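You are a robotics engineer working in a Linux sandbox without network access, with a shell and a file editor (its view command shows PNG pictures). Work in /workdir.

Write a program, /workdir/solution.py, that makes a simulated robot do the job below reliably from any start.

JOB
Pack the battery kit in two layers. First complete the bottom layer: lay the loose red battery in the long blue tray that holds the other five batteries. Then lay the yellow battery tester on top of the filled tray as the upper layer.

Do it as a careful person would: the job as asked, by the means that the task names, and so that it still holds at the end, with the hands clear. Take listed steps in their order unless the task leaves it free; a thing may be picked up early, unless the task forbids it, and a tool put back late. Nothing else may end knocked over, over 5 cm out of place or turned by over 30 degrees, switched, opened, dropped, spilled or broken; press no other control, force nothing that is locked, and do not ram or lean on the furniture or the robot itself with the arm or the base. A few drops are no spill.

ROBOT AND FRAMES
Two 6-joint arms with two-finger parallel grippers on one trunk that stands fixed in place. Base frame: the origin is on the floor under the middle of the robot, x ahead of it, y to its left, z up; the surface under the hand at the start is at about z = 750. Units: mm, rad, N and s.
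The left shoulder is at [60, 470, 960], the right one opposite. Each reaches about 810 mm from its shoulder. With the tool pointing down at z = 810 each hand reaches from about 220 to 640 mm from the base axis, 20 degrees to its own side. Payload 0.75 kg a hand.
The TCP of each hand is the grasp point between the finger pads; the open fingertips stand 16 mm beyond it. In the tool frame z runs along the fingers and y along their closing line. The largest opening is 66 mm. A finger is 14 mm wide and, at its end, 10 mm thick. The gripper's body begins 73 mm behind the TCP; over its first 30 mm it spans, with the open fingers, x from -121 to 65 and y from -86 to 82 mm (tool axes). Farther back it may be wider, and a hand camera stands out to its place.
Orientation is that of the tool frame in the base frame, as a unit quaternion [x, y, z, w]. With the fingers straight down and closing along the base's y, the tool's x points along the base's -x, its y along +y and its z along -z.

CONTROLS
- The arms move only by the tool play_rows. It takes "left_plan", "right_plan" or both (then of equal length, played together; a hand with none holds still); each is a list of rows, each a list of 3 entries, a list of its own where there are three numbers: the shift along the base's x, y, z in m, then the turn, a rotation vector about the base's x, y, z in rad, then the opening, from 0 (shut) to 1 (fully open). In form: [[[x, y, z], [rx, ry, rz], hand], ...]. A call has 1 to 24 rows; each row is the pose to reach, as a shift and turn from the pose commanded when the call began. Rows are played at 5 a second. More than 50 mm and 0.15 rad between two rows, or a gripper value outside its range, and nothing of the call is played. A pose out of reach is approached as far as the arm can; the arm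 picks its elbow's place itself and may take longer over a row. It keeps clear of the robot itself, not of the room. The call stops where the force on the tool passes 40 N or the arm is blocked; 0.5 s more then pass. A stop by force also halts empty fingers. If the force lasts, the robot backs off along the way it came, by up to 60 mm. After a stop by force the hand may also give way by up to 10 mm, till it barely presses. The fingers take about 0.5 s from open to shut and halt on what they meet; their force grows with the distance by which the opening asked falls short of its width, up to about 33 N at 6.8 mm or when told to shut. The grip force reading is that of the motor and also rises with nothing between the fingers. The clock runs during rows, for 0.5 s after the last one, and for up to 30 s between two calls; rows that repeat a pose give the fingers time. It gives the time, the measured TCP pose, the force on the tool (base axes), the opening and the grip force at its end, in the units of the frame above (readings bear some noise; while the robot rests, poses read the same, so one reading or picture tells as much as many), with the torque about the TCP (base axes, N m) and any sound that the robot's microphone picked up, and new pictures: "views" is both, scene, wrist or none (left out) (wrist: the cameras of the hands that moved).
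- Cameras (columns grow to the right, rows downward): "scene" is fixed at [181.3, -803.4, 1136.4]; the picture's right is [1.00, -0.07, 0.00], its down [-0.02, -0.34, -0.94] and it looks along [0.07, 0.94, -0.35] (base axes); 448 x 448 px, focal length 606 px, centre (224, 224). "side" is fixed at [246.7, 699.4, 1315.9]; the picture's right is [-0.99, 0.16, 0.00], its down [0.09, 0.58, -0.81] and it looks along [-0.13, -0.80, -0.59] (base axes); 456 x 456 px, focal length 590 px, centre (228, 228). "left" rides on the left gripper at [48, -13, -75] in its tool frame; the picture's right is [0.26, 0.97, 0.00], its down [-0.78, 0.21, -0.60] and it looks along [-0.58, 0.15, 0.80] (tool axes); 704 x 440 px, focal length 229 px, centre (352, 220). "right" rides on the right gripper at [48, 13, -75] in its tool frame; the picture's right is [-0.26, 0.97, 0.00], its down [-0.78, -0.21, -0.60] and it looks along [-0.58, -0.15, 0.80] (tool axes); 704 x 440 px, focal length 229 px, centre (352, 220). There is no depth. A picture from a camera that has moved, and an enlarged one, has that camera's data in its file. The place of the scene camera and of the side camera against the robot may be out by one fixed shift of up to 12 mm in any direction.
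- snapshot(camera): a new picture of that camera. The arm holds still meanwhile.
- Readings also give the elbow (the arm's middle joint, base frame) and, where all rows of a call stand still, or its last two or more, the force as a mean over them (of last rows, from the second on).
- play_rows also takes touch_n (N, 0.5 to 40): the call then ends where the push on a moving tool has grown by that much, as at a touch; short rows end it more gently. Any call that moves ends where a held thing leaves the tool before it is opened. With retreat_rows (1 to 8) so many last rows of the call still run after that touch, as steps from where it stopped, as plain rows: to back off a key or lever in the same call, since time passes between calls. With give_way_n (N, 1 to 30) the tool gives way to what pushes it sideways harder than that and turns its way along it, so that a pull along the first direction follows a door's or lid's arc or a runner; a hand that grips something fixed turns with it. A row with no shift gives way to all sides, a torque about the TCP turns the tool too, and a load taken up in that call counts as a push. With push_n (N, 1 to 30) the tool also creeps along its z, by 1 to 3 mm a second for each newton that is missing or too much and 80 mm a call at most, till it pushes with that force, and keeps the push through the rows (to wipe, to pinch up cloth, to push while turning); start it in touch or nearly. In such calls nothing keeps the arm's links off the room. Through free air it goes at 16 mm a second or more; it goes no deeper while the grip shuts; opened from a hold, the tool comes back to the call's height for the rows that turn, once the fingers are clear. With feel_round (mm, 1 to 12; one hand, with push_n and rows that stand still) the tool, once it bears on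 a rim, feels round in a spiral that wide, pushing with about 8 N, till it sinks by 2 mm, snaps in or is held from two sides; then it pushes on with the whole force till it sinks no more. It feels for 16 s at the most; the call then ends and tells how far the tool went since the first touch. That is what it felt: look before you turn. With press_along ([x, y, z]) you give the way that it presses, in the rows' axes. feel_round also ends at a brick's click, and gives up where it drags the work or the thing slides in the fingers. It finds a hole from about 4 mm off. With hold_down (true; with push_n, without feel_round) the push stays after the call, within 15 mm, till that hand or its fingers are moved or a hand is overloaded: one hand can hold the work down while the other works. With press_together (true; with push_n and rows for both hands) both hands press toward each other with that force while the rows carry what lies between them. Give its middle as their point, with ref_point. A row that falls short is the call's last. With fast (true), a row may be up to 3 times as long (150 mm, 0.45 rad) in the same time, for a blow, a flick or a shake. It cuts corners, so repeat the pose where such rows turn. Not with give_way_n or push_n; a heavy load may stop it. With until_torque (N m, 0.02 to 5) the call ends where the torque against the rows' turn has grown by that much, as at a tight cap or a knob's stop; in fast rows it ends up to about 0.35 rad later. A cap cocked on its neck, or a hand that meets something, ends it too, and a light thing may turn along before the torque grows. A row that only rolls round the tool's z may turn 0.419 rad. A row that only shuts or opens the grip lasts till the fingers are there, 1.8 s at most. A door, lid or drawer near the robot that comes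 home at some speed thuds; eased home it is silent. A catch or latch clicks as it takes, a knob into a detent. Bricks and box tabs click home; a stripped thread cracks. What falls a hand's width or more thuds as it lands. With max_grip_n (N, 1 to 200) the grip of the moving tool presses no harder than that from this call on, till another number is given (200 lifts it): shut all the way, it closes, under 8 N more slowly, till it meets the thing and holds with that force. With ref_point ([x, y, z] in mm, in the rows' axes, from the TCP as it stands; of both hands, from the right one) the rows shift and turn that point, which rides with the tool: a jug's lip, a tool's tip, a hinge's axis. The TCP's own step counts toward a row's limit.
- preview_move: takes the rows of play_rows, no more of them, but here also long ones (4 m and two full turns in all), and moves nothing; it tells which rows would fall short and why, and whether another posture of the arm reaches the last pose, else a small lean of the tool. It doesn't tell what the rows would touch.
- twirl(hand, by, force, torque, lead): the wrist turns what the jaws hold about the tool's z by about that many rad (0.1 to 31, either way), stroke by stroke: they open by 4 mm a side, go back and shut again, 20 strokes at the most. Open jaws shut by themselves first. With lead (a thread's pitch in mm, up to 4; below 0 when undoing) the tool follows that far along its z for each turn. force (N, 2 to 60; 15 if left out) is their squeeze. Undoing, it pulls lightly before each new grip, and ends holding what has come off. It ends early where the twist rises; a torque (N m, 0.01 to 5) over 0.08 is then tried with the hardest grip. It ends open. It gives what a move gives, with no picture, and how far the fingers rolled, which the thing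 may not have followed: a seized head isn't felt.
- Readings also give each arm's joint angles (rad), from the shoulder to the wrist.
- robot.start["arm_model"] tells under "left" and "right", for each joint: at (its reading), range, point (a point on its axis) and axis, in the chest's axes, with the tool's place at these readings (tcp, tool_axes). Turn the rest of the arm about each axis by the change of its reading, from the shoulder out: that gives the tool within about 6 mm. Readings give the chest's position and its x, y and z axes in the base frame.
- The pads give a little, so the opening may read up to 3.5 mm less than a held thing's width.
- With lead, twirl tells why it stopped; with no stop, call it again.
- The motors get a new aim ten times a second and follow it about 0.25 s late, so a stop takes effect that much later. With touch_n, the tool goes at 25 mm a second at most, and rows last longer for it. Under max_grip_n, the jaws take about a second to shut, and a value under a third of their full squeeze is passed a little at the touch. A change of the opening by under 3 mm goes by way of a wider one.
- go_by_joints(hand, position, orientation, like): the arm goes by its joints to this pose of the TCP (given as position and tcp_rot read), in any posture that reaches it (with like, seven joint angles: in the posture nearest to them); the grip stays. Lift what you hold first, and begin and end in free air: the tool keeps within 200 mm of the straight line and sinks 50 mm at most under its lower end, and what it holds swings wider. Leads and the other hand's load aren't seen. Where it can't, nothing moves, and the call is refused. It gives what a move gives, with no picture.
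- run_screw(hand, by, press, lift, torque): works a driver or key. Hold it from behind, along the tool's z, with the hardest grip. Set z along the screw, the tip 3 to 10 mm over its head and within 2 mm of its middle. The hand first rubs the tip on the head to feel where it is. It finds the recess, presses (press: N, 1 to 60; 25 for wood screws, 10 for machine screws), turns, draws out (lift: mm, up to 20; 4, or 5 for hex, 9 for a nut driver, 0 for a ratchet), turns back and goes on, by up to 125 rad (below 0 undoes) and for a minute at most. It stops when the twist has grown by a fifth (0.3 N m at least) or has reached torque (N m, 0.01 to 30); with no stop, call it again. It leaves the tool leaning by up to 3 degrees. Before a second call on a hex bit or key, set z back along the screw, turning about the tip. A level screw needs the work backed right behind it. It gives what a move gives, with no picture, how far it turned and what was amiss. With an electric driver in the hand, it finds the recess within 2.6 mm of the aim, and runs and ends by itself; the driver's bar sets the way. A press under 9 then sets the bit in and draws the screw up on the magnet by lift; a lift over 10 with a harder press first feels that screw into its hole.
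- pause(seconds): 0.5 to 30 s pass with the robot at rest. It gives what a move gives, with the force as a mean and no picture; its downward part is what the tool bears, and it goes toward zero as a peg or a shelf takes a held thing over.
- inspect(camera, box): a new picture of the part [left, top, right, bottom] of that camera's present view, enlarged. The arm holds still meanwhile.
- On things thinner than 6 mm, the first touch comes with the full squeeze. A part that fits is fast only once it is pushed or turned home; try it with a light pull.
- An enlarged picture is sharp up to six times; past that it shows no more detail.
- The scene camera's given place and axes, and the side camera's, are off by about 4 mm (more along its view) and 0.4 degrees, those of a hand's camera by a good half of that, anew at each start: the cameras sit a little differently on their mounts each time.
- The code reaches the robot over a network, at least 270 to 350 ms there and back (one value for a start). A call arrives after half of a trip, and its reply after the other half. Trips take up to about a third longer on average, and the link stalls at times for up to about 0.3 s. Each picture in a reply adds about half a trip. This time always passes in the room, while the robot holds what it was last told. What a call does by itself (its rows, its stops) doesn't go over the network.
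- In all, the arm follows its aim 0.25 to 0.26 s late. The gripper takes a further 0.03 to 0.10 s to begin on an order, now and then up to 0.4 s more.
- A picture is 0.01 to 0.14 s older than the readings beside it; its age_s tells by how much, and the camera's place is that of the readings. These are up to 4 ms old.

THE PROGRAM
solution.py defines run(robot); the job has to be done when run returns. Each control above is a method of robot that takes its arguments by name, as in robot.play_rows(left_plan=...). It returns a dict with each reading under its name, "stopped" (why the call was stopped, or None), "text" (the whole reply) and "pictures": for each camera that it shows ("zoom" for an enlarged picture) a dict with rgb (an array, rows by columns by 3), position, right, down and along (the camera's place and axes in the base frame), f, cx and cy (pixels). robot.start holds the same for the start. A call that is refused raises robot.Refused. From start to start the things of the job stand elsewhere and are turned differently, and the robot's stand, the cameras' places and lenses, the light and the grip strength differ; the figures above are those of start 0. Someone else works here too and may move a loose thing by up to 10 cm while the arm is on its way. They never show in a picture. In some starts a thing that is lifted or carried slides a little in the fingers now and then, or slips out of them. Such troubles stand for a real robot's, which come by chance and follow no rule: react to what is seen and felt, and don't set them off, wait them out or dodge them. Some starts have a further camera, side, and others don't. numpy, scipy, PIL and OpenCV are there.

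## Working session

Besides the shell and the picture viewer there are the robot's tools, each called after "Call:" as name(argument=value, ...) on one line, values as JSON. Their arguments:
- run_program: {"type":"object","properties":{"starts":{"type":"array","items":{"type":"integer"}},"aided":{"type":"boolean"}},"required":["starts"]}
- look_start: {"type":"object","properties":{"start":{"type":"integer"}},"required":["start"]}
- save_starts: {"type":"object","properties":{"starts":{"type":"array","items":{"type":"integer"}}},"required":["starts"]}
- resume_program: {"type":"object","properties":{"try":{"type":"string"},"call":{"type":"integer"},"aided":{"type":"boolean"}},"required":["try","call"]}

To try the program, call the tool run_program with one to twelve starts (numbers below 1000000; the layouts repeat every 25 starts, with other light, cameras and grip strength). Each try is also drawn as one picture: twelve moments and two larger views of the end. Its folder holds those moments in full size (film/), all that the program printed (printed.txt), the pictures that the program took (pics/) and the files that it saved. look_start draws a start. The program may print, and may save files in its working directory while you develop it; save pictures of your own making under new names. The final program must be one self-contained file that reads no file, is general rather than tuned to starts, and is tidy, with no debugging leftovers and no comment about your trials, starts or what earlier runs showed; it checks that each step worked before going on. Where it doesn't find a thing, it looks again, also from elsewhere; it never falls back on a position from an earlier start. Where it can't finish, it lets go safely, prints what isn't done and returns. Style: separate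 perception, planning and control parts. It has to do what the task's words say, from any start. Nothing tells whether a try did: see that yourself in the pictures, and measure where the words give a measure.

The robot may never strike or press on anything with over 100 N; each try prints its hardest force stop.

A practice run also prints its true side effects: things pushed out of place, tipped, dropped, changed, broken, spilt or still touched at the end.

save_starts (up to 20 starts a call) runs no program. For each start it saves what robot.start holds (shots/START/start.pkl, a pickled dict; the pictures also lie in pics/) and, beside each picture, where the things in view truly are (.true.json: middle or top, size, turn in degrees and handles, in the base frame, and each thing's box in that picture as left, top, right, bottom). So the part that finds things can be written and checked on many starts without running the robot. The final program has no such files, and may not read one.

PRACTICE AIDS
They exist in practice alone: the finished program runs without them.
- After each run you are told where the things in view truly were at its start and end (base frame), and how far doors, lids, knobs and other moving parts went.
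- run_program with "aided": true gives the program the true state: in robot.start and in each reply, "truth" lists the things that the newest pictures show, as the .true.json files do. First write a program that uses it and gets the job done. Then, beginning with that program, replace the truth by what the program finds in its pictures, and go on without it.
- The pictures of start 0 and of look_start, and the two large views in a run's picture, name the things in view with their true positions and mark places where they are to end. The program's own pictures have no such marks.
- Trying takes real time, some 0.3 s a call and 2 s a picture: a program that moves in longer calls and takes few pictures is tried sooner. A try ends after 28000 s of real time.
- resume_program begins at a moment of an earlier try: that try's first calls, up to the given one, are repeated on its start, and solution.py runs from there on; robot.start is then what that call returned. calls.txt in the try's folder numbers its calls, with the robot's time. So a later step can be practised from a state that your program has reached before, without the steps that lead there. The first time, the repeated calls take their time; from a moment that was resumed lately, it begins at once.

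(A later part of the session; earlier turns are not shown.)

View /workdir/pics/a.png

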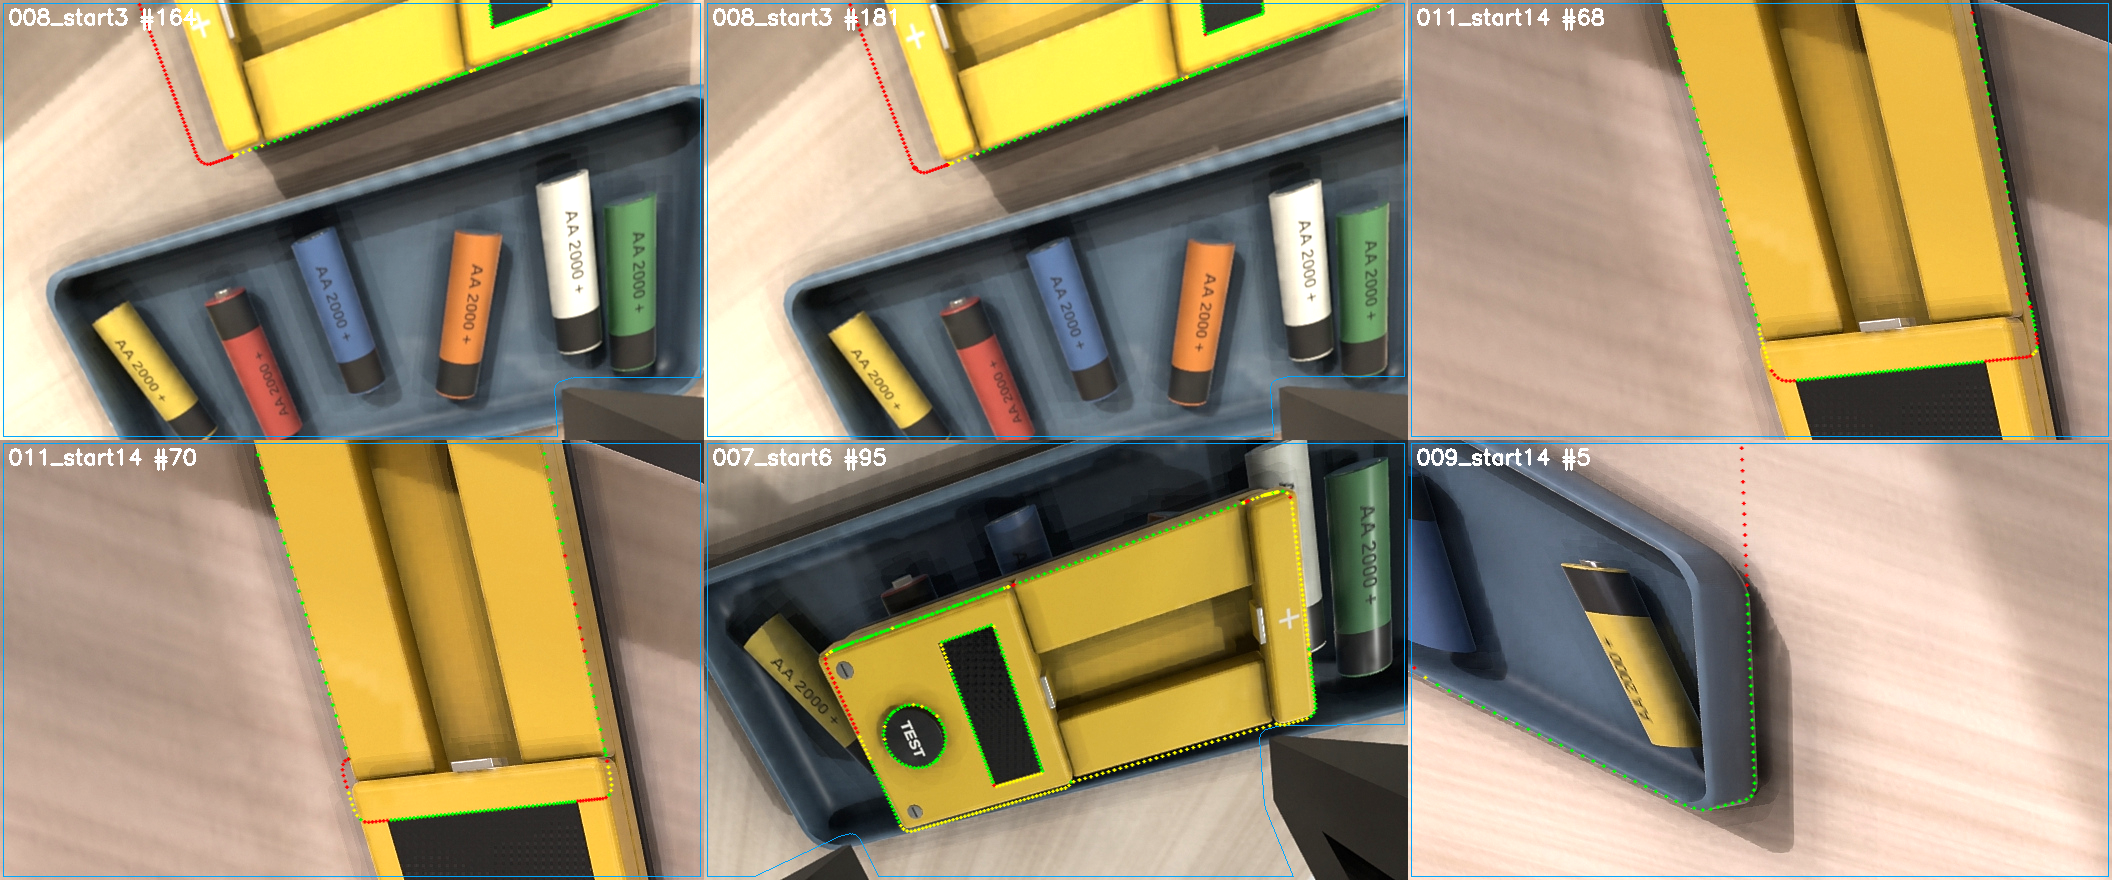

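```bash
cd /workdir && f(){ sed 's/ w \[.*//; s/rot \[[^]]*\]//; s/  */ /g' | cut -c1-150; }; grep -B6 -A14 'no longer seen' runs/011_start14/log.txt | grep -v 'sup 0.[0-4]'| f; echo;  grep -B5 -A34 'no longer seen' runs/010_start13/log.txt | grep -v 'sup 0.[0-4]'| f | head -24
```

```text
== choose_grip tester -> ('left', (0, 0, 14), 0, 0, 0) 
 mv c117 t227.3 l [267.9 262.7 872. ] err [-4.5 3.1 -2.4] F [-8.2, 8.0, 0.7] w 65.9 
 fit#89 c119 tester z2.0 sup 0.99 lk 1.0 vis 1.00 str 0.3 t [270. 264.9 750. ] yaw 18.7 tilt [-0. 0.] dz -0.0
 fit#90 c119 tester z2.0 sup 0.52 lk 1.0 vis 1.00 str 1.1 t [269. 265. 750.] yaw -161.3 tilt [-0.2 0. ] dz 0.1
 mv c120 t231.4 l [269.1 263.9 827.1] err [ 3.7 -4.8 2.9] F [0.5, -2.6, 7.4] w 65.9 
Starting over: the tester is no longer seen where it was.
 mv c122 t234.9 l [272.8 259.2 870.9] err [ -4.7 6.7 -11.2] F [-0.2, 0.6, -10.6] w 65.9 
 mv c123 t238.7 l [313.9 -25. 883.9] err [ 6.1 -1.2 1.8] F [-10.8, 22.8, -2.6] w 65.9 
 fit#92 c125 tray z2.0 sup 0.96 lk 1.0 vis 0.90 str 0.5 t [320.9 -40.3 750. ] yaw 73.8 tilt [ 0. -0.] dz -0.4
== gap [24. 0. 10.7] 95
== survey tester -> 
== choose_grip tester -> ('left', (0, 0, 14), 0, 0, 0) 
 mv c127 t245.4 l [267.4 262.3 872.5] err [-2.2 -4. 1.7] F [4.3, -5.9, -5.9] w 65.9 
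 fit#93 c129 tester z2.4 sup 0.98 lk 1.0 vis 1.00 str 0.4 t [319.4 254.9 750. ] yaw 14.5 tilt [-0. -0.] dz -0.2
 fit#94 c129 tester z2.4 sup 0.56 lk 1.0 vis 1.00 str 0.9 t [316.9 254. 750. ] yaw -165.5 tilt [-0. 0.] dz 2.0
== choose_grip tester -> ('left', (0, 0, 14), 0, 0, 0) 
 mv c130 t250.5 l [317.8 253. 872.2] err [-1.6 2.1 4.5] F [-11.5, 8.1, -0.6] w 65.9 
 fit#95 c132 tester z2.0 sup 0.99 lk 1.0 vis 1.00 str 0.2 t [319.3 256.8 750. ] yaw 14.5 tilt [-0. 0.] dz -0.1
 fit#96 c132 tester z2.0 sup 0.50 lk 1.0 vis 1.00 str 1.1 t [318.3 256.6 750. ] yaw -165.5 tilt [-0.1 0. ] dz 0.1
 mv c133 t255.0 l [318.5 255.7 827.1] err [ 2.8 -2.9 3.7] F [1.4, -1.9, 6.5] w 65.9 

 fit#240 c241 tester z2.1 sup 0.80 lk 1.0 vis 1.00 str 2.1 t [412.9 185. 747.8] yaw 44.4 tilt [0.4 0.6] dz -0.3
 mv c242 t524.4 l [406.5 179.2 826.1] err [-1.2 -2.6 1.9] F [-3.2, 1.9, 5.1] w 65.9 
Starting over: the tester is no longer seen where it was.
 mv c244 t527.6 l [405.3 177.1 872. ] err [ -2.6 2.7 -19.8] F [0.0, -0.8, -9.3] w 65.9 
 mv c245 t531.7 l [363.3 -46.8 877.8] err [ 5.6 -1. 13.7] F [-8.0, 13.8, -0.9] w 65.9 
 fit#243 c247 tray z2.2 sup 0.92 lk 1.0 vis 0.97 str 1.2 t [384.9 -86.2 750.1] yaw 87.2 tilt [0. 0.] dz -2.5
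== gap [52. 0. 10.7] 100
== survey tester -> 
== choose_grip tester -> ('left', (0, 0, 14), 0, 10, 0) 
 mv c249 t538.7 l [402.3 177.4 874.9] err [-2.8 -2.9 -9.8] F [10.5, -11.6, -5.0] w 65.9 
 fit#244 c251 tester z2.2 sup 0.51 lk 1.0 vis 0.67 str 2.4 t [457.9 143.9 749.9] yaw 43.0 tilt [-0. -0.] dz 5.1
 fit#246 c251 tester z2.2 sup 0.51 lk 1.0 vis 0.67 str 1.2 t [456.1 145. 742.5] yaw 43.1 tilt [-0. -0.] dz -1.0
 fit#248 c251 tester z2.2 sup 0.51 lk 1.0 vis 0.67 str 1.7 t [455.7 143.7 745. ] yaw 43.2 tilt [ 0.7 -6. ] dz -0.5
 fit#252 c251 tester z2.2 sup 0.56 lk 1.0 vis 0.62 str 0.8 t [445.2 144.1 753.2] yaw 42.7 tilt [-3.8 22.5] dz -2.2
 fit#256 c251 tester z2.2 sup 0.52 lk 1.0 vis 0.68 str 2.4 t [455.2 143. 744.5] yaw 43.1 tilt [-0.2 -5.5] dz -0.4
 mv c252 t546.5 l [ 290. 380. 1000.] err [ 3.8 -2.3 12.3] F [11.0, -5.7, 1.1] w 65.9 
```

```bash
cd /workdir; ls; ls runs; wc -l src/*; cat dev/build.sh; cat dev/scen_beside.py; cat src/a_geometry.py src/b_perception.py
```

```text
dev
pics
runs
shots
solution.py
src
src_v008
start0
002_start0
003_start5
004_start12
004_start3
004_start9
005_start3
006_start0
007_start1
007_start2
007_start6
008_start18
008_start3
008_start7
008_start8
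009_start11
009_start14
009_start4
010_start11
010_start13
010_start14
011_start14
011_start16
011_start9
   80 src/a_geometry.py
  423 src/b_perception.py
  312 src/c_planning.py
  291 src/d_control.py
  212 src/e_job.py
 1318 total
#!/bin/bash
cd /workdir; cat src/[a-e]_*.py > solution.py
[ "$1" = final ] || cat dev/hook.py >> solution.py
[ -f "dev/scen_$1.py" ] && cat dev/scen_$1.py >> solution.py
python3 -c "import solution" && rm -rf __pycache__; wc -l solution.py

# ---- practice scenario: first leave each thing right beside the tray
_berths=berths;_done=set();_rel=Hand.release
def berths(shape,gap):
    if shape in _done: return _berths(shape,gap)
    if shape is BATTERY: return [(level(x,s*(42.6+7+3),27,f),0.0) for x in(-30,30) for s in(-1,1) for f in(0,np.pi)]
    return [(level(x,s*(42.6+25+4),17,f),0.0) for x in(-25,25) for s in(-1,1) for f in(0,np.pi)]
def _r2(s):
    _done.add(s.load);_rel(s)
Hand.release=_r2
"""Pack the battery kit: the red battery goes into the blue tray, the yellow tester on top of it.

Lengths are in mm and angles in rad. Things are found by colour, measured by fitting their outlines
to the hand cameras' pictures, and approached in stages with a fresh look before each one.
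"""
import copy
import itertools
from dataclasses import dataclass, replace
from functools import partial

import cv2
import numpy as np
from scipy.spatial.transform import Rotation

# ======================================================================================== geometry

DEG = np.pi / 180
UP = np.array([0.0, 0.0, 1.0])
TABLE_Z = 750.0
WORK_AREA = ((390, 0), (250, 500))      # middle and half size of the part of the table that is searched


def turn(vector):
    return Rotation.from_rotvec(np.asarray(vector, float)).as_matrix()


def turn_vector(matrix):
    return Rotation.from_matrix(matrix).as_rotvec()


def wrap(angle, period=2 * np.pi):
    return (angle + period / 2) % period - period / 2


def ramp(value, zero, one):
    return np.clip((value - zero) / (one - zero), 0, 1)


class Pose:
    """A rigid placement: position t and rotation matrix R."""

    def __init__(self, t=(0, 0, 0), R=np.eye(3)):
        self.t, self.R = np.array(t, float), np.array(R, float)

    def __matmul__(self, other):
        return Pose(self.apply(other.t), self.R @ other.R)

    def inverse(self):
        return Pose(-self.t @ self.R, self.R.T)

    def apply(self, points):
        return np.asarray(points, float) @ self.R.T + self.t

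    def shifted(self, shift):
        return Pose(self.t + shift, self.R)

    def nudged(self, step):
        """Shifted by step[:3] and turned on the spot by the rotation vector step[3:]."""
        return Pose(self.t + step[:3], turn(step[3:]) @ self.R)

    def angle_to(self, other):
        return np.linalg.norm(turn_vector(other.R @ self.R.T))

    def is_near(self, other, distance, angle):
        return np.linalg.norm(other.t - self.t) < distance and self.angle_to(other) < angle

    @property
    def yaw(self):
        return np.arctan2(self.R[1, 0], self.R[0, 0])


def level(x, y, z, yaw):
    return Pose((x, y, z), turn(yaw * UP))


def axes_of(picture):
    """The camera's pose as a picture reports it."""
    axes = np.column_stack([picture["right"], picture["down"], picture["along"]])
    return Pose(picture["position"], Rotation.from_matrix(axes).as_matrix())


# ====================================================================================== perception

def rounded_ring(x0, x1, half_width, radius, z):
    """Points round a rectangle with rounded corners at height z."""
    y = half_width - radius
    centres = np.repeat([(x1 - radius, y), (x0 + radius, y), (x0 + radius, -y), (x1 - radius, -y)], 5, 0)
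    angles = (np.arange(4)[:, None] + np.linspace(0, 1, 5)).ravel() * np.pi / 2
    return np.c_[centres + radius * np.c_[np.cos(angles), np.sin(angles)], np.full(20, z)]


def bevelled_block(x0, x1, half_width, radius, z0, z1, bevel):
    return np.vstack([rounded_ring(x0 + inset, x1 - inset, half_width - inset, radius - inset, z)
                      for inset, z in ((bevel, z0), (0, z0 + bevel), (0, z1 - bevel), (bevel, z1))])


def disc(x, radius):
    angles = np.arange(24) * np.pi / 12
    return np.c_[np.full(24, x), radius * np.cos(angles), radius * np.sin(angles)]


class Shape:
    """The coloured part of a thing, as convex solids with marks of another colour on them."""
    name = colour = None
    covered_by = None       # the colour of what may lie over its outline
    solids = marks = ()
    footprint = None        # length and width of the coloured part
    levels = None           # heights, in the thing's frame, between which it has that footprint
    rest = 0.0              # height of the thing's origin over what it lies on
    symmetric = True        # whether its outline is the same after half a turn
    leans = ()              # turns about its x and y, in degrees, at which it may be propped up

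    def outlines(self, view, pose):
        """Closed lines in the thing's frame, each with 1 if the colour is inside it, else -1."""
        lines = []
        for parts, sign in ((self.solids, 1), (self.marks, -1)):
            for points in parts:
                pixels = view.project(pose.apply(points)).astype(np.float32)
                lines.append((points[cv2.convexHull(pixels, returnPoints=False).ravel()], sign))
        return lines

    def shows(self, points):
        """Which points of the outlines are modelled well enough to be fitted."""
        return np.ones(len(points), bool)

    def likeness(self, view, pose):
        """From 0 to 1, how much what has this outline in the picture is like the thing otherwise."""
        return 1.0

    def upright(self, pose):
        """The same placement, with any roll that makes no difference to the thing taken out."""
        return pose


class Tray(Shape):
    name, colour, covered_by = "tray", "blue", "yellow"
    solids = [np.vstack([rounded_ring(inset - 100, 100 - inset, 42.6 - inset, 10 - inset, z)
                         for inset, z in ((0.8, 3.2), (0, 18.3), (1, 20))])]
    body = solids[0]
    footprint, levels = (200, 85), (3, 19)
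    inside = np.array([94.0, 37.0])     # half length and half width of its floor
    floor, rim, wall = 3.7, 20.0, 6.0

    def beyond_wall(self, points):
        """How far points in the tray's frame lie outside the middle of its wall, seen from above."""
        return (abs(points[:, :2]) - self.inside).max(1) - self.wall / 2


class Tester(Shape):
    """The origin is the middle of its underside; x points to the end with the button."""
    name, colour = "tester", "yellow"
    solids = [bevelled_block(x0, x1, 24.95, 2.5, 6.4, top, 1.65)
              for x0, x1, top in ((6.4, 57.5, 26.5), (-52.5, 52.5, 23.1), (-57.5, -47.2, 25.9))]
    marks = [rounded_ring(13.1, 27.0, 18.9, 0.05, 26.55),
             np.vstack([rounded_ring(34.13, 49.87, 7.87, 7.87, z) for z in (26.5, 29.2)])]
    body = bevelled_block(-57.5, 57.5, 25, 2.5, 0, 27, 1)
    footprint, levels = (115, 50), (8, 23)
    symmetric, leans = False, ((0, 0), (-20, 0), (20, 0), (0, -12), (0, 12))
    width, middle = 50.0, np.array([0.0, 0.0, 14.0])


class Battery(Shape):
    """The origin is on the axis, in the middle of the red sleeve; x points to the black band."""
    name, colour = "battery", "red"
    radius, half_sleeve, plus_face = 7.0, 18.55, 30.1
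    body = np.vstack([disc(x, 7.0) for x in (-19, 31)])
    footprint, levels, rest = (36, 13), (-4.5, 4.5), 7.0
    symmetric, leans = False, ((0, -15), (0, 15))
    width, middle = 14.0, np.array([6.0, 0.0, 0.0])

    def facing_arc(self, eye, x, share=1.0):
        """Points round the battery at x, over that share of the side which faces the eye."""
        half_angle = np.arccos(min(self.radius / np.hypot(eye[1], eye[2]), 0.9))
        angles = np.arctan2(eye[2], eye[1]) + half_angle * share * np.linspace(-1, 1, 15)
        return np.c_[np.full(15, x), self.radius * np.cos(angles), self.radius * np.sin(angles)]

    def outlines(self, view, pose):
        eye = pose.inverse().apply(view.pose.t)
        minus, band = (self.facing_arc(eye, x) for x in (-self.half_sleeve, self.half_sleeve))
        if eye[0] < -self.half_sleeve:      # the red is seen to reach round to the metal end face
            minus[2:-2] = minus[2:-2] * (1, 0.8, 0.8) - (0.5, 0, 0)
        lines = [(np.vstack([minus, band[::-1]]), 1)]
        if eye[0] - self.plus_face > 0.15 * np.linalg.norm(eye):
            lines.append((disc(self.plus_face, self.radius), 1))
        return lines

    def likeness(self, view, pose):
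        """How black the band is."""
        eye = pose.inverse().apply(view.pose.t)
        sleeve, band = (view.brightness(pose.apply(np.vstack([self.facing_arc(eye, x, 0.6) for x in xs])))
                        for xs in ((-14, -4, 4, 14), (21, 24, 27)))
        return np.nan_to_num(ramp(band / sleeve, 0.7, 0.1), nan=0.0)

    def upright(self, pose):
        across = np.cross(UP, pose.R[:, 0])
        across /= np.linalg.norm(across)
        return Pose(pose.t, np.column_stack([pose.R[:, 0], across, np.cross(pose.R[:, 0], across)]))


class Fingers(Shape):
    """Both fingers in the tool frame, at a given opening."""
    name, colour = "fingers", "dark"
    tip_z = 16.6
    TIP = [(7.9, 0, tip_z), (-2.3, 0, tip_z), (8, 1.4, tip_z), (-2.3, 1.4, tip_z),
           (16, 0, -25), (-6.2, 0, -25), (16.7, 19, -25), (-6.2, 19, -25)]
    BULK = [(8, 0, 17), (-3, 0, 17), (8, 2, 17), (-3, 2, 17), (18, 0, -28), (19, 24, -28),
            (-12, 24, -28), (20, 0, -62), (-25, 0, -62), (20, 45, -62), (-25, 45, -62)]

    def __init__(self, opening):
        self.solids, self.bulk = ([(np.array(points) + (0, opening / 2, 0)) * (1, side, 1)
                                   for side in (-1, 1)] for points in (self.TIP, self.BULK))
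        self.bulk.append(np.array(list(itertools.product((-121, -20), (-90, 90), (-55, -73)))))

    def shows(self, points):
        return points[:, 2] > -12


TRAY, TESTER, BATTERY = Tray(), Tester(), Battery()


class Frame:
    """What a camera takes in from a pose, and a mask of the parts that nothing is known to hide."""

    def __init__(self, picture, pose, pivot):
        self.pose, self.pivot = pose, pivot     # the pose's error is a turn about the pivot
        self.focal = picture["f"]
        self.centre = np.array([picture["cx"], picture["cy"]]) - 0.5
        self.size = np.array(np.shape(picture["rgb"])[1::-1])
        self.unhide()

    def unhide(self):
        self.open = np.pad(np.ones(self.size[::-1] - 6, np.float32), 3)

    def project(self, points):
        local = (np.asarray(points, float) - self.pose.t) @ self.pose.R
        return self.centre + self.focal * local[..., :2] / np.maximum(local[..., 2:], 1)

    def scale_at(self, point):
        """Pixels per mm at that point."""
        return self.focal / max((point - self.pose.t) @ self.pose.R[:, 2], 30)

    @staticmethod
    def sample(image, pixels):
        grid = pixels.astype(np.float32).reshape(len(pixels), -1, 2)
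        values = cv2.remap(image, grid, None, cv2.INTER_LINEAR, borderMode=cv2.BORDER_REPLICATE)
        return values.reshape(pixels.shape[:-1] + image.shape[2:])

    def clear(self, pixels):
        return self.sample(self.open, pixels) > 0.5

    def hide(self, points):
        """Marks what lies behind the convex hull of these points as hidden."""
        hull = cv2.convexHull(self.project(points).clip(-2e4, 2e4).astype(np.int32))
        cv2.fillConvexPoly(self.open, hull, 0)
        cv2.polylines(self.open, [hull], True, 0, int(5 + self.focal / 80))

    def box_round(self, points, margin):
        """The part of the picture that holds these points, with a margin in mm."""
        pixels = self.project(points)
        border = margin * self.scale_at(points.mean(0))
        low, high = np.clip([pixels.min(0) - border, pixels.max(0) + border], 0, self.size)
        size = np.maximum(high - low, self.size / 7)
        low = np.clip((low + high - size) / 2, 0, self.size - size)
        high = low + size
        return [int(value) for value in (*low, *high)]


class View(Frame):
    """A picture, with how much each of its pixels has of the colours that are looked for."""
    WOOD = np.array([0.10, 0.08])       # log(red / green) and log(green / blue) of the table top

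    def __init__(self, picture, pose, pivot, cast):
        super().__init__(picture, pose, pivot)
        self.rgb = np.asarray(picture["rgb"], np.float32)
        logs = np.log(cv2.GaussianBlur(self.rgb, (0, 0), 0.6) + 8)
        self.chroma = (-np.diff(logs, axis=2) - cast).astype(np.float32)
        red_green, green_blue = self.chroma.transpose(2, 0, 1)
        self.colours = {
            "red": ramp(red_green, 0.25, 0.5) * ramp(green_blue, 0.45, 0.28),
            "yellow": ramp(green_blue, 0.3, 0.7) * ramp(red_green, 0.55, 0.4),
            "blue": ramp(red_green + green_blue, 0.08, -0.17),
            "dark": logs.max(2) / -1.2}

    def brightness(self, points):
        """The median brightness at those of the points that are in view; NaN if too few are."""
        pixels = self.project(points)
        pixels = pixels[self.clear(pixels)]
        return np.median(self.sample(self.rgb, pixels).max(1)) if len(pixels) > 8 else np.nan

    def without(self, colour, margin):
        """The same view, with what has that colour taken as hiding things, out to a margin in pixels."""
        view = copy.copy(self)
        patches = cv2.blur(self.colours[colour], (3, 3)) > 0.5
        view.open = self.open * (cv2.distanceTransform(np.uint8(~patches), cv2.DIST_L2, 3) > margin)
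        return view

    def seen_from(self, tool):
        """The same view, with its places given in the tool's frame."""
        view = copy.copy(self)
        view.pose, view.pivot = tool.inverse() @ self.pose, np.zeros(3)
        return view

    def colour_cast(self):
        """How far the table's colour in this picture is from its usual one."""
        pixels = self.project(plane_grid((380, 0), (130, 350), 10, TABLE_Z))
        pixels = pixels[self.clear(pixels)]
        if len(pixels) < 50:
            return np.zeros(2)
        light = self.sample(self.rgb, pixels).max(1)
        wood = self.sample(self.chroma, pixels[light >= np.median(light)])
        return np.clip(np.median(wood, 0) - self.WOOD, -0.15, 0.15)


def plane_grid(centre, half_size, cell, z):
    """Points of a level plane, rows along y and columns along x."""
    xs, ys = (np.arange(c - h, c + h, cell) for c, h in zip(centre, half_size))
    x, y = np.meshgrid(xs, ys)
    return np.dstack([x, y, np.full(x.shape, z)])


def spread(shift, angle):
    """Variances of a pose: of its shift along and its turn about x, y and z."""
    return np.r_[np.ones(3) * shift, np.ones(3) * angle] ** 2


def true_to_reported(error, pivot):
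    """The change of frame from true places to those at which a hand with that error finds them."""
    return Pose(pivot) @ Pose(pivot).nudged(error).inverse()


@dataclass
class Belief:
    """A joint Gaussian estimate of a thing's pose and of the error in the camera's reported pose."""
    pose: Pose
    error: np.ndarray       # the shift and the turn that take the reported pose to the true one
    covariance: np.ndarray  # of the thing's six numbers, then of the error's
    support: float = 0.0    # share of the visible outline that lay on an edge of the thing's colour
    visible: float = 0.0    # share of the outline that was in view
    strain: float = 0.0     # how far the picture drew it from the prior, in standard deviations

    @classmethod
    def about(cls, pose, variances, error=np.zeros(6), error_covariance=1e-10 * np.eye(6)):
        covariance = np.diag(np.r_[variances, np.zeros(6)])
        covariance[6:, 6:] = error_covariance
        return cls(pose, error, covariance)

    def stepped(self, step):
        return replace(self, pose=self.pose.nudged(step[:6]), error=self.error + step[6:])

    def in_view(self, view):
        return true_to_reported(self.error, view.pivot) @ self.pose

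    def confirmed(self, support=0.7, visible=0.25):
        return self.support > support and self.visible > visible and self.strain < 5


def outline_samples(view, shape, pose):
    """Visible points of the shape's outline, their normals in the picture, and the share in view."""
    lines = [(line, sign, view.project(pose.apply(line))) for line, sign in shape.outlines(view, pose)]
    points, normals, in_view, in_all = [], [], 0.0, 1e-9
    for line, sign, corners in lines:
        steps = np.linalg.norm(np.roll(line, -1, 0) - line, axis=1)
        sides = np.roll(corners, -1, 0) - corners
        count = int(np.clip(np.linalg.norm(sides, axis=1).sum() / 4, 24, 200))
        ends = np.cumsum(steps)
        arc = (np.arange(count) + 0.5) * ends[-1] / count
        k = np.searchsorted(ends, arc)
        left = ((ends[k] - arc) / steps[k])[:, None]
        samples = left * line[k] + (1 - left) * np.roll(line, -1, 0)[k]
        pixels = view.project(pose.apply(samples))
        outward = np.sign(cv2.contourArea(corners.astype(np.float32), True)) * sides[k, ::-1] * (1, -1)
        outward /= np.linalg.norm(outward, axis=1, keepdims=True) + 1e-9
        outer = shape.shows(samples)
        for other, other_sign, polygon in lines:
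            if other is not line and sign == other_sign:
                polygon = polygon.astype(np.float32)
                outer &= np.array([cv2.pointPolygonTest(polygon, tuple(p), True) < 0.5 for p in pixels])
        seen = outer & view.clear(pixels)
        points.append(samples[seen])
        normals.append(sign * outward[seen])
        in_view += seen.mean() * ends[-1]
        in_all += outer.mean() * ends[-1]
    return np.vstack(points), np.vstack(normals), in_view / in_all


def find_edges(view, colour, pixels, normals, reach):
    """Along each normal, the offset at which the colour ends, and how clearly it does."""
    offsets = np.arange(-reach - 5, reach + 5.1, 0.5)
    tracks = pixels[:, None] + offsets[:, None] * normals[:, None]
    sideways = (normals[:, ::-1] * (-1, 1))[:, None]
    amount, rgb = (sum(view.sample(image, tracks + k * sideways) for k in (-1, 0, 1)) / 3
                   for image in (view.colours[colour], view.rgb))
    total = np.cumsum(np.pad(amount, ((0, 0), (1, 0))), 1)
    k = np.arange(10, len(offsets) - 10)
    drop = (total[:, k] - total[:, k - 6] - total[:, k + 7] + total[:, k + 1]) / 6
    drop *= view.clear(tracks)[:, k]
    best = np.argmax(drop * (1 - 0.3 * (offsets[k] / reach) ** 2), 1)
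    rows = np.arange(len(pixels))
    window = k[best, None] + np.arange(-3, 4)
    slope = (np.gradient(rgb, axis=1) ** 2).sum(2)[rows[:, None], window] + 1e-6
    slope = np.maximum(slope - 0.4 * slope.max(1, keepdims=True), 0)
    return (slope * offsets[window]).sum(1) / slope.sum(1), drop[rows, best]


def fit(view, shape, prior, reach_mm=10):
    """Updates a belief by moving the shape's outline onto the picture's edges, coarse to fine."""
    scale = view.scale_at(prior.in_view(view).t)
    view = view.without(shape.covered_by, 2 + 2 * scale) if shape.covered_by else view
    noise = 0.4 + 0.04 * scale
    stiffness = np.linalg.inv(prior.covariance)
    step, probes = np.zeros(12), 1e-4 * np.eye(12)
    for reach in np.geomspace(np.clip(reach_mm * scale, 5, 80), 3, 8):
        pose = prior.stepped(step).in_view(view)
        points, normals, visible = outline_samples(view, shape, pose)
        if len(points) < 10:
            return replace(prior, support=0.0, visible=0.0)
        pixels = view.project(pose.apply(points))
        offsets, clearness = find_edges(view, shape.colour, pixels, normals, reach)
        edges = pixels + offsets[:, None] * normals

        def misfit(trial):
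            moved = view.project(prior.stepped(trial).in_view(view).apply(points))
            return ((moved - edges) * normals).sum(1)

        for _ in range(2):
            residual = misfit(step)
            jacobian = np.column_stack([misfit(step + probe) - residual for probe in probes]) / 1e-4
            weight = (clearness > 0.25) / (1 + (residual / max(noise, reach / 4)) ** 2)
            weight *= 20 * visible / len(points) / max(noise, reach / 8) ** 2
            information = stiffness + (jacobian.T * weight) @ jacobian
            step = step - np.linalg.solve(information, stiffness @ step + jacobian.T @ (weight * residual))
    support = np.mean((clearness > 0.25) & (abs(misfit(step)) < 0.6 + 2.5 * noise))
    return replace(prior.stepped(step), covariance=np.linalg.inv(information), support=support,
                   visible=visible, strain=np.sqrt(step @ stiffness @ step))


def search(view, shape, to_reported, centre, half_size, base_z=TABLE_Z):
    """Level poses in a region at which the colour's footprint matches the shape's, best first."""
    length, width = shape.footprint
    cell = max(1.5, width / 16)
    layers = []
    for height in shape.levels:
        grid = plane_grid(centre, half_size, cell, base_z + shape.rest + height)
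        pixels = view.project(to_reported.apply(grid))
        layers.append(view.sample(view.colours[shape.colour], pixels) * view.clear(pixels))
    footprint = np.minimum(*layers)

    border = 8 + width / 5
    count = int(np.hypot(length / 2 + border, width / 2 + border) / cell)
    x, y = np.meshgrid(*[np.arange(-count, count + 1) * cell] * 2)
    yaws, scores = np.arange(0, np.pi, 7.5 * DEG), []
    for yaw in yaws:
        outside = np.maximum(abs(x * np.cos(yaw) + y * np.sin(yaw)) - length / 2,
                             abs(y * np.cos(yaw) - x * np.sin(yaw)) - width / 2)
        inner, ring = outside < 0, (outside > border / 4) & (outside < border)
        kernel = inner / inner.sum() - 2 * ring / ring.sum()
        scores.append(cv2.filter2D(footprint, -1, kernel.astype(np.float32), borderType=cv2.BORDER_CONSTANT))
    best, best_yaw = np.max(scores, 0), yaws[np.argmax(scores, 0)]
    poses = []
    while len(poses) < 4 and best.max() > 0.2:
        row, column = np.unravel_index(best.argmax(), best.shape)
        poses.append(level(*grid[row, column, :2], base_z + shape.rest, best_yaw[row, column]))
        cv2.circle(best, (int(column), int(row)), int(0.6 * length / cell), 0, -1)
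    return poses


def identify(view, shape, priors):
    """Fits the shape either way round from each prior; gives the best that the picture bears out, or None.

    The first priors are the likeliest, so a later one has to fit clearly better."""
    best, best_score = None, 0.0
    for rank, prior in enumerate(priors):
        half_turn = np.r_[0, 0, 0, np.pi * prior.pose.R[:, 2], np.zeros(6)]
        for start in [prior] if shape.symmetric else [prior, prior.stepped(half_turn)]:
            belief = fit(view, shape, start)
            likeness = shape.likeness(view, belief.in_view(view)) if belief.confirmed() else 0
            score = likeness + belief.support - 0.06 * min(rank, 2)
            if likeness > 0.2 and score > best_score:
                best, best_score = belief, score
        if best and best.support > 0.88:
            break
    return best


def widest_gap(view, tray):
    """The pose, in the tray's frame, of the middle of the freest place for a battery across it."""
    grid = plane_grid((0, 0), TRAY.inside, 1, TRAY.floor + BATTERY.rest)
    pixels = view.project(tray.apply(grid))
    chroma, seen = view.sample(view.chroma, pixels), view.clear(pixels)
    unlike_floor = np.linalg.norm(chroma - np.median(chroma[seen], 0), axis=2) > 0.17
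    taken = (unlike_floor | ~seen) & (abs(grid[..., 1]) < 26)
    taken = cv2.morphologyEx(taken.astype(np.uint8), cv2.MORPH_OPEN, np.ones((5, 5), np.uint8))
    taken[:, [0, -1]] = 1
    room = cv2.distanceTransform(1 - taken, cv2.DIST_L2, 5)
    axis = np.outer(np.linspace(-22, 22, 12), (1, 0, 0))

    def worth(pose):
        clearance = view.sample(room, pose.apply(axis)[:, :2] + TRAY.inside)
        return clearance.min() + 0.5 * clearance[4:8].min() - 0.02 * abs(pose.t[0]) - 3 * abs(pose.yaw - np.pi / 2)

    return max((level(x, 0, grid[0, 0, 2], yaw * DEG) for x in range(-80, 81, 2) for yaw in range(60, 121, 5)),
               key=worth)
```

```bash
cd /workdir; cat src/c_planning.py
```

```text
# ======================================================================================== planning

DOWN = np.diag([-1.0, 1.0, -1.0])       # the tool pointing down, with its camera on the robot's side
FULL_OPENING = 66.0
CARRY = 55.0                            # how high over the table a thing is carried
HOVER = 31.0                            # how high over the table the fingers or the load are lined up


@dataclass(frozen=True)
class Hold:
    """A place at which the fingers can take a thing."""
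    point: tuple            # between the fingers, in the thing's frame
    yaw: float              # of the tool against the thing, give or take half a turn
    width: float            # of the thing there
    opening: float          # of the fingers on the way down to it
    tip_height: float       # of the fingertips over what it lies on


@dataclass(frozen=True)
class Handling:
    """How a thing is taken and laid down."""
    carry: Hold
    tows: tuple             # holds for drawing it over the table, when something is in the way of that one
    release: float          # opening of the fingers when they let it go
    pitches: tuple          # leans of the tool along the fingers' width to choose from, in degrees
    rolls: tuple            # leans along their closing line
    max_tilt: float         # by which it may be off level as it is laid down


HANDLING = {
    BATTERY: Handling(carry=Hold((6, 0, 0), 0, 14, 32, 1.3),
                      tows=(*(Hold((x, 0, 0), 0, 14, 24, 1.3) for x in (-12, 24)),
                            *(Hold((6, y, 0), np.pi / 2, 50, 62, 1.3) for y in (-6, 6))),
                      release=22, pitches=(0, -8, 8, 16, 24), rolls=(0, -5, 5, -10, 10, -15, 15),
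                      max_tilt=16 * DEG),
    TESTER: Handling(carry=Hold((0, 0, 14), 0, 50, 66, 5.5),
                     tows=(*(Hold((x, 0, 14), 0, 50, 62, 5.5) for x in (-42, 42)),
                           Hold((26, 0, 24), 0, 50, 62, TRAY.rim + 1)),
                     release=62, pitches=tuple(range(-10, 41, 5)), rolls=(0, -4, 4),
                     max_tilt=11 * DEG)}


def tool_axes(heading, lean=np.zeros(3)):
    return turn(heading * UP) @ turn(lean) @ DOWN


def heading_and_lean(tool):
    """The inverse of tool_axes."""
    _, _, z, w = Rotation.from_matrix(tool.R @ DOWN).as_quat()
    heading = wrap(2 * np.arctan2(z, w))
    return heading, turn_vector(turn(-heading * UP) @ tool.R @ DOWN)


def mirrored(points):
    return np.vstack([points, np.array(points) * (1, -1, 1)])


def fingertips(opening):
    return mirrored([(x, opening / 2 + 2, Fingers.tip_z) for x in (-7, 7)])


def hand_points(opening):
    """Points that bound the fingers and the gripper's body, in the tool frame."""
    y = opening / 2
    fingers = [(side * x, reach, z) for side in (-1, 1) for x, reach, z in
               ((8, y + 11, 16), (15, y + 26, -15), (15, y + 26, -35), (29, y + 26, -55), (29, 59, -68))]
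    return mirrored(fingers + [(x, side, z) for x in (65, 0, -121) for side in (0, 86) for z in (-73, -103)])


def raised_to(tool, points, floor_z, direction=UP):
    """The tool shifted along that direction till the lowest of its points is at floor_z."""
    return tool.shifted(direction * (floor_z - tool.apply(points)[:, 2].min()) / direction[2])


class Arm:
    """What poses one arm can take, and how it gets from one to the next."""
    UPPER, FORE, HAND = 305.9, 300.0, 200.0
    EASY, REACH = 545.0, 578.0                  # from shoulder to wrist; farther out, friction reads as a push
    PLATFORM_X, PLATFORM_Z = 178.0, 845.0       # the robot's own platform, with a margin

    def __init__(self, side):
        self.sign = 1 if side == "left" else -1
        self.shoulder = np.array([60.0, 470.0 * self.sign, 960.0])

    def wrist(self, tool):
        """The wrist's middle, from the shoulder."""
        return tool.t - self.HAND * tool.R[:, 2] - self.shoulder

    def azimuth(self, tool):
        x, y, _ = self.wrist(tool)
        return np.arctan2(y, x)

    def twist(self, tool):
        return wrap(heading_and_lean(tool)[0] - self.azimuth(tool))

    def wrist_angles(self, tool):
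        """The forearm's roll, the wrist's bend and the hand's roll."""
        wrist = self.wrist(tool)
        span = np.linalg.norm(wrist)
        elbow = np.arccos(min((span ** 2 + self.FORE ** 2 - self.UPPER ** 2) / (2 * span * self.FORE), 1))
        forearm = turn(self.azimuth(tool) * UP) @ turn((0, np.arccos(wrist[2] / span) + elbow, 0))
        return Rotation.from_matrix(forearm.T @ tool.R).as_euler("ZYZ")

    def eased(self, tool, reach=REACH, back=0.0):
        """The pose leant toward the shoulder as far as is needed to reach it, and that lean.

        With back, it is then drawn back by so much along the fingers."""
        inward, length = self.shoulder - tool.t, self.HAND + back
        distance = np.linalg.norm(inward)
        allowed = np.arccos(np.clip((distance ** 2 + length ** 2 - reach ** 2) / (2 * distance * length), -1, 1))
        lean = max(np.arccos(np.clip(-tool.R[:, 2] @ inward / distance, -1, 1)) - allowed, 0)
        axis = np.cross(inward, tool.R[:, 2])
        return Pose(tool.t, turn(lean * axis / np.linalg.norm(axis)) @ tool.R) @ Pose((0, 0, -back)), lean

    def span(self, tool):
        return np.linalg.norm(self.wrist(tool))

    def effort(self, tool):
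        """What speaks against a pose: a stretched arm and a twisted wrist."""
        return (max(self.span(tool) - self.EASY, 0) / 25) ** 2 + (self.twist(tool) / 2) ** 2

    def can_take(self, tool, opening, slack=0.0):
        """Whether the joints allow the pose, and the hand is clear of the platform and the table."""
        roll, bend, spin = self.wrist_angles(tool) / DEG
        points = tool.apply(hand_points(opening))
        body = points[hand_points(opening)[:, 2] < -60]
        return (abs(roll) < 100 + slack and 20 - slack < bend < 115 + slack
                and max(abs(spin), abs(self.twist(tool)) / DEG) < 158 + slack
                and body[:, 2].min() > TABLE_Z + 28 - slack
                and not np.any((points[:, 0] < self.PLATFORM_X - slack) & (points[:, 2] < self.PLATFORM_Z - slack)))

    def path(self, start, goal, stride):
        """Poses along a straight line, gentle at both ends, that keep the hand's roll in its range."""
        (heading, lean), (_, last_lean) = heading_and_lean(start), heading_and_lean(goal)
        swing = self.twist(goal) - self.twist(start) + wrap(self.azimuth(goal) - self.azimuth(start))
        rows = max(np.linalg.norm(goal.t - start.t) / stride, (abs(swing) + np.linalg.norm(last_lean - lean)) / 0.11)
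        speeds = np.minimum(np.arange(1, np.ceil(rows) + 3), 2)
        shares = np.cumsum(np.minimum(speeds, speeds[::-1]))
        poses = [Pose(start.t + share * (goal.t - start.t),
                      tool_axes(heading + share * swing, lean + share * (last_lean - lean)))
                 for share in shares / shares[-1]]
        return [self.eased(pose, self.REACH + 3)[0] for pose in poses]

    def lookouts(self):
        """Poses from which the camera sees a part of the table; the hand rests at the first."""
        places = ((290, 380, 0), (330, 330, -90), (400, 280, 0), (340, 150, 0), (330, 200, 90), (240, 250, 0))
        return [self.eased(Pose((x, y * self.sign, 1000), tool_axes(heading * DEG * self.sign)), self.EASY)[0]
                for x, y, heading in places]

    def over(self, pose, distance):
        """A pose that points at a long thing from a distance, so that it lies across the picture."""
        tools = [Pose(pose.t, tool_axes(pose.yaw + side * np.pi / 2)) for side in (-1, 1)]
        return self.eased(min(tools, key=self.effort), self.EASY, distance)[0]


@dataclass(frozen=True)
class Grip:
    """A hold on a thing, and how the tool is turned for it."""
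    shape: Shape
    hold: Hold
    flip: float
    pitch: float
    roll: float

    @property
    def carries(self):
        return self.hold is HANDLING[self.shape].carry

    def tool_for(self, thing):
        """The tool's pose for taking the thing where it lies."""
        hold = self.hold
        axes = tool_axes(hold.yaw + self.flip, (0, -self.pitch, 0)) @ turn((self.roll, 0, 0))
        floor_z = hold.tip_height - self.shape.rest
        tool = raised_to(Pose(hold.point, axes), fingertips(hold.opening), floor_z, -axes[:, 2])
        return self.shape.upright(thing) @ tool


def hindrance(grip, thing, blocked):
    """What speaks against a grip on a thing at a pose in the tray's frame.

    The tray's wall may reach into the room that the fingers, and the camera's view of them, need.
    blocked lists the holds at which the fingers have failed to get round the thing."""
    room = [(x * (7 + up / 4) + max(x, 0) * up / 4, y * (grip.hold.opening / 2 + 10 + up / 4), Fingers.tip_z - up)
            for x in np.linspace(-1, 1, 5) for y in np.linspace(-1, 1, 21) for up in (0, 6, 12, 18)]
    points = grip.tool_for(thing).apply(room)
    depth = np.minimum(TRAY.wall / 2 + 3 - abs(TRAY.beyond_wall(points)), TRAY.rim - points[:, 2])
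    cost = 40 * max(depth.max(), 0) + 70 * blocked.count(grip.hold)
    if grip.carries:
        return cost
    outside = TRAY.beyond_wall(thing.apply([grip.shape.middle]))[0] > 0
    return cost + 100 + grip.hold.tip_height if outside else np.inf


def way_clear(shape, thing, tray):
    """A shift over the table that leaves room for the fingers between a thing and the tray.

    The table may end just short of either, so the thing goes no nearer to the robot than they are."""
    low, high = shape.body[:, :2].min(0), shape.body[:, :2].max(0)
    body = plane_grid((low + high) / 2, (high - low) / 2 + 1, 4, 0).reshape(-1, 3)
    fingers = plane_grid(shape.middle[:2], (14, HANDLING[shape].carry.opening / 2 + 18), 4, 0).reshape(-1, 3)

    def clearance(points, shift):
        return TRAY.beyond_wall((tray.inverse() @ thing.shifted(shift)).apply(points)).min()

    def worth(shift):
        on_the_way = min(clearance(body, share * shift) for share in np.linspace(0.1, 1, 10))
        pushes_tray = max(min(clearance(body, np.zeros(3)), 8) - on_the_way, 0)
        return (min(clearance(fingers, shift), 15) - 4 * pushes_tray
                - np.linalg.norm(shift) / 25 - abs(thing.t[0] + shift[0] - tray.t[0]) / 10)

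    shifts = [turn(angle * DEG * UP) @ (length, 0, 0) for angle in range(0, 360, 5) for length in (40, 70, 100, 135)]
    return max((shift for shift in shifts if shift[0] > min(tray.t[0] - thing.t[0], 0) - 0.5), key=worth)


def squared(shape, held):
    """A thing's pose in the tool frame once the shut fingers have centred and aligned it."""
    along = held.R[:, 0] * (1, 0, 1) / np.linalg.norm(held.R[::2, 0])
    across = np.array([0.0, -np.sign(along[0]), 0.0])
    axes = np.column_stack([along, across, np.cross(along, across)])
    return Pose(held.apply(shape.middle) * (1, 0, 1) - axes @ shape.middle, axes)


def berths(shape, gap):
    """Poses in the tray's frame at which the thing may end, each with what speaks against it."""
    if shape is BATTERY:
        return [(gap @ level(0, 0, 0, flip) @ Pose(-shape.middle), 0.0) for flip in (0, np.pi)]
    layer = TRAY.floor + BATTERY.width
    lengthwise = [(level(x, y, layer, flip), (x / 10) ** 2 + (y / 4) ** 2)
                  for x in (0, -6, 6, -12, 12) for y in (0, -4, 4) for flip in (0, np.pi)]
    # A hand that can't reach these lays it across the rims, from where the other hand takes it on.
    return lengthwise + [(level(x, 0, TRAY.rim, side * np.pi / 2), 15.0) for x in (0, -40, 40) for side in (-1, 1)]


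def tool_for_laying(arm, shape, held, place, to_reported):
    """The tool's pose, as it will be reported, that lays the held thing at a place; and its tilt."""
    tool = place @ held.inverse()
    pivot = tool.t
    tool, tilt = arm.eased(to_reported(pivot) @ tool)
    lowest = np.vstack([held.apply(shape.body), fingertips(HANDLING[shape].release) + 1.8 * UP])
    floor_z = place.apply(shape.middle)[2] - shape.middle[2] - shape.rest
    return to_reported(pivot) @ raised_to(to_reported(pivot).inverse() @ tool, lowest, floor_z), tilt


def best_berth(arm, shape, held, tray, options, to_reported, slack=0.0):
    """The cost and pose of the best berth that the arm can lay the held thing in, or None."""
    handling, best = HANDLING[shape], None
    for berth, cost in sorted(options, key=lambda option: option[1]):
        if best and cost >= best[0]:
            break
        tool, tilt = tool_for_laying(arm, shape, held, tray @ berth, to_reported)
        if tilt < handling.max_tilt + slack * DEG / 2 and arm.can_take(tool, handling.release, slack):
            cost += (3 * tilt / handling.max_tilt) ** 2 + arm.effort(tool)
            best = (cost, berth) if best is None or cost < best[0] else best
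    return best


def reachable_grips(arm, shape, hold, thing, to_reported):
    """The grips at a hold that the arm can take, each with what speaks against it."""
    for flip, pitch in itertools.product((0, np.pi), HANDLING[shape].pitches):
        for roll in HANDLING[shape].rolls:
            grip = Grip(shape, hold, flip, pitch * DEG, roll * DEG)
            tool = grip.tool_for(thing)
            tool = to_reported(tool.t) @ tool
            if arm.eased(tool)[1] == 0 and arm.can_take(tool, hold.opening):
                yield (pitch / 20) ** 2 + (roll / 6) ** 2 + arm.effort(tool), grip
                break


def best_grip(arm, shape, thing, tray, options, to_reported, extra_cost):
    """The cost and grip with which the arm best takes the thing to a berth, or else tows it; or None."""
    handling, choices = HANDLING[shape], []
    for hold in (handling.carry, *handling.tows):
        for cost, grip in reachable_grips(arm, shape, hold, thing, to_reported):
            if grip.carries:
                held = squared(shape, grip.tool_for(thing).inverse() @ thing)
                berth = best_berth(arm, shape, held, tray, options, to_reported)
                cost += berth[0] if berth else np.inf
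            choices.append((cost + extra_cost(grip), grip))
    return min((choice for choice in choices if choice[0] < np.inf), key=lambda choice: choice[0], default=None)


def tray_viewpoint(arm, goal, start, tray, frame_at, opening):
    """A pose on the way to a goal from which the camera sees an end and a side of the tray past the load.

    The load stays over the free table: the edge may be just short of its way, and other things beyond."""
    heading = turn(heading_and_lean(goal)[0] * UP)
    near, far = sorted((start.t[0], goal.t[0]))

    def worth(tool):
        points, _, visible = outline_samples(frame_at(tool), TRAY, tray)
        ends, left, right = (min(np.sum(part), 8) for part in
                             (abs(points[:, 0]) > 97, points[:, 1] > 41, points[:, 1] < -41))
        detour = np.linalg.norm(tool.t - start.t) + np.linalg.norm(goal.t - tool.t)
        return visible + ends / 16 + (left + right) / 32 - detour / 500 + min(tool.t[0] - near, 40) / 150

    shifts = itertools.product(range(-150, 61, 30), range(-105, 106, 35), [0])
    tools = [tool for tool, lean in (arm.eased(goal.shifted(heading @ shift)) for shift in shifts)
             if lean < 12 * DEG and arm.can_take(tool, opening) and near < tool.t[0] < far + 40]
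    return max(tools + [goal], key=worth)


def is_packed(shape, thing, tray):
    """Whether the battery lies on the tray's floor, or the tester level on top of the tray."""
    pose = tray.inverse() @ thing
    x, y, z = pose.apply(shape.middle * (1, 1, 0))
    if shape is BATTERY:
        return (abs(x) < TRAY.inside[0] and abs(y) < TRAY.inside[1]
                and z < TRAY.floor + shape.rest + 6 and abs(pose.R[2, 0]) < np.sin(12 * DEG))
    return (abs(x) < 22 and abs(y) < 13 and abs(z - TRAY.rim) < 7
            and pose.R[2, 2] > np.cos(6 * DEG) and abs(wrap(pose.yaw, np.pi)) < 12 * DEG)
```

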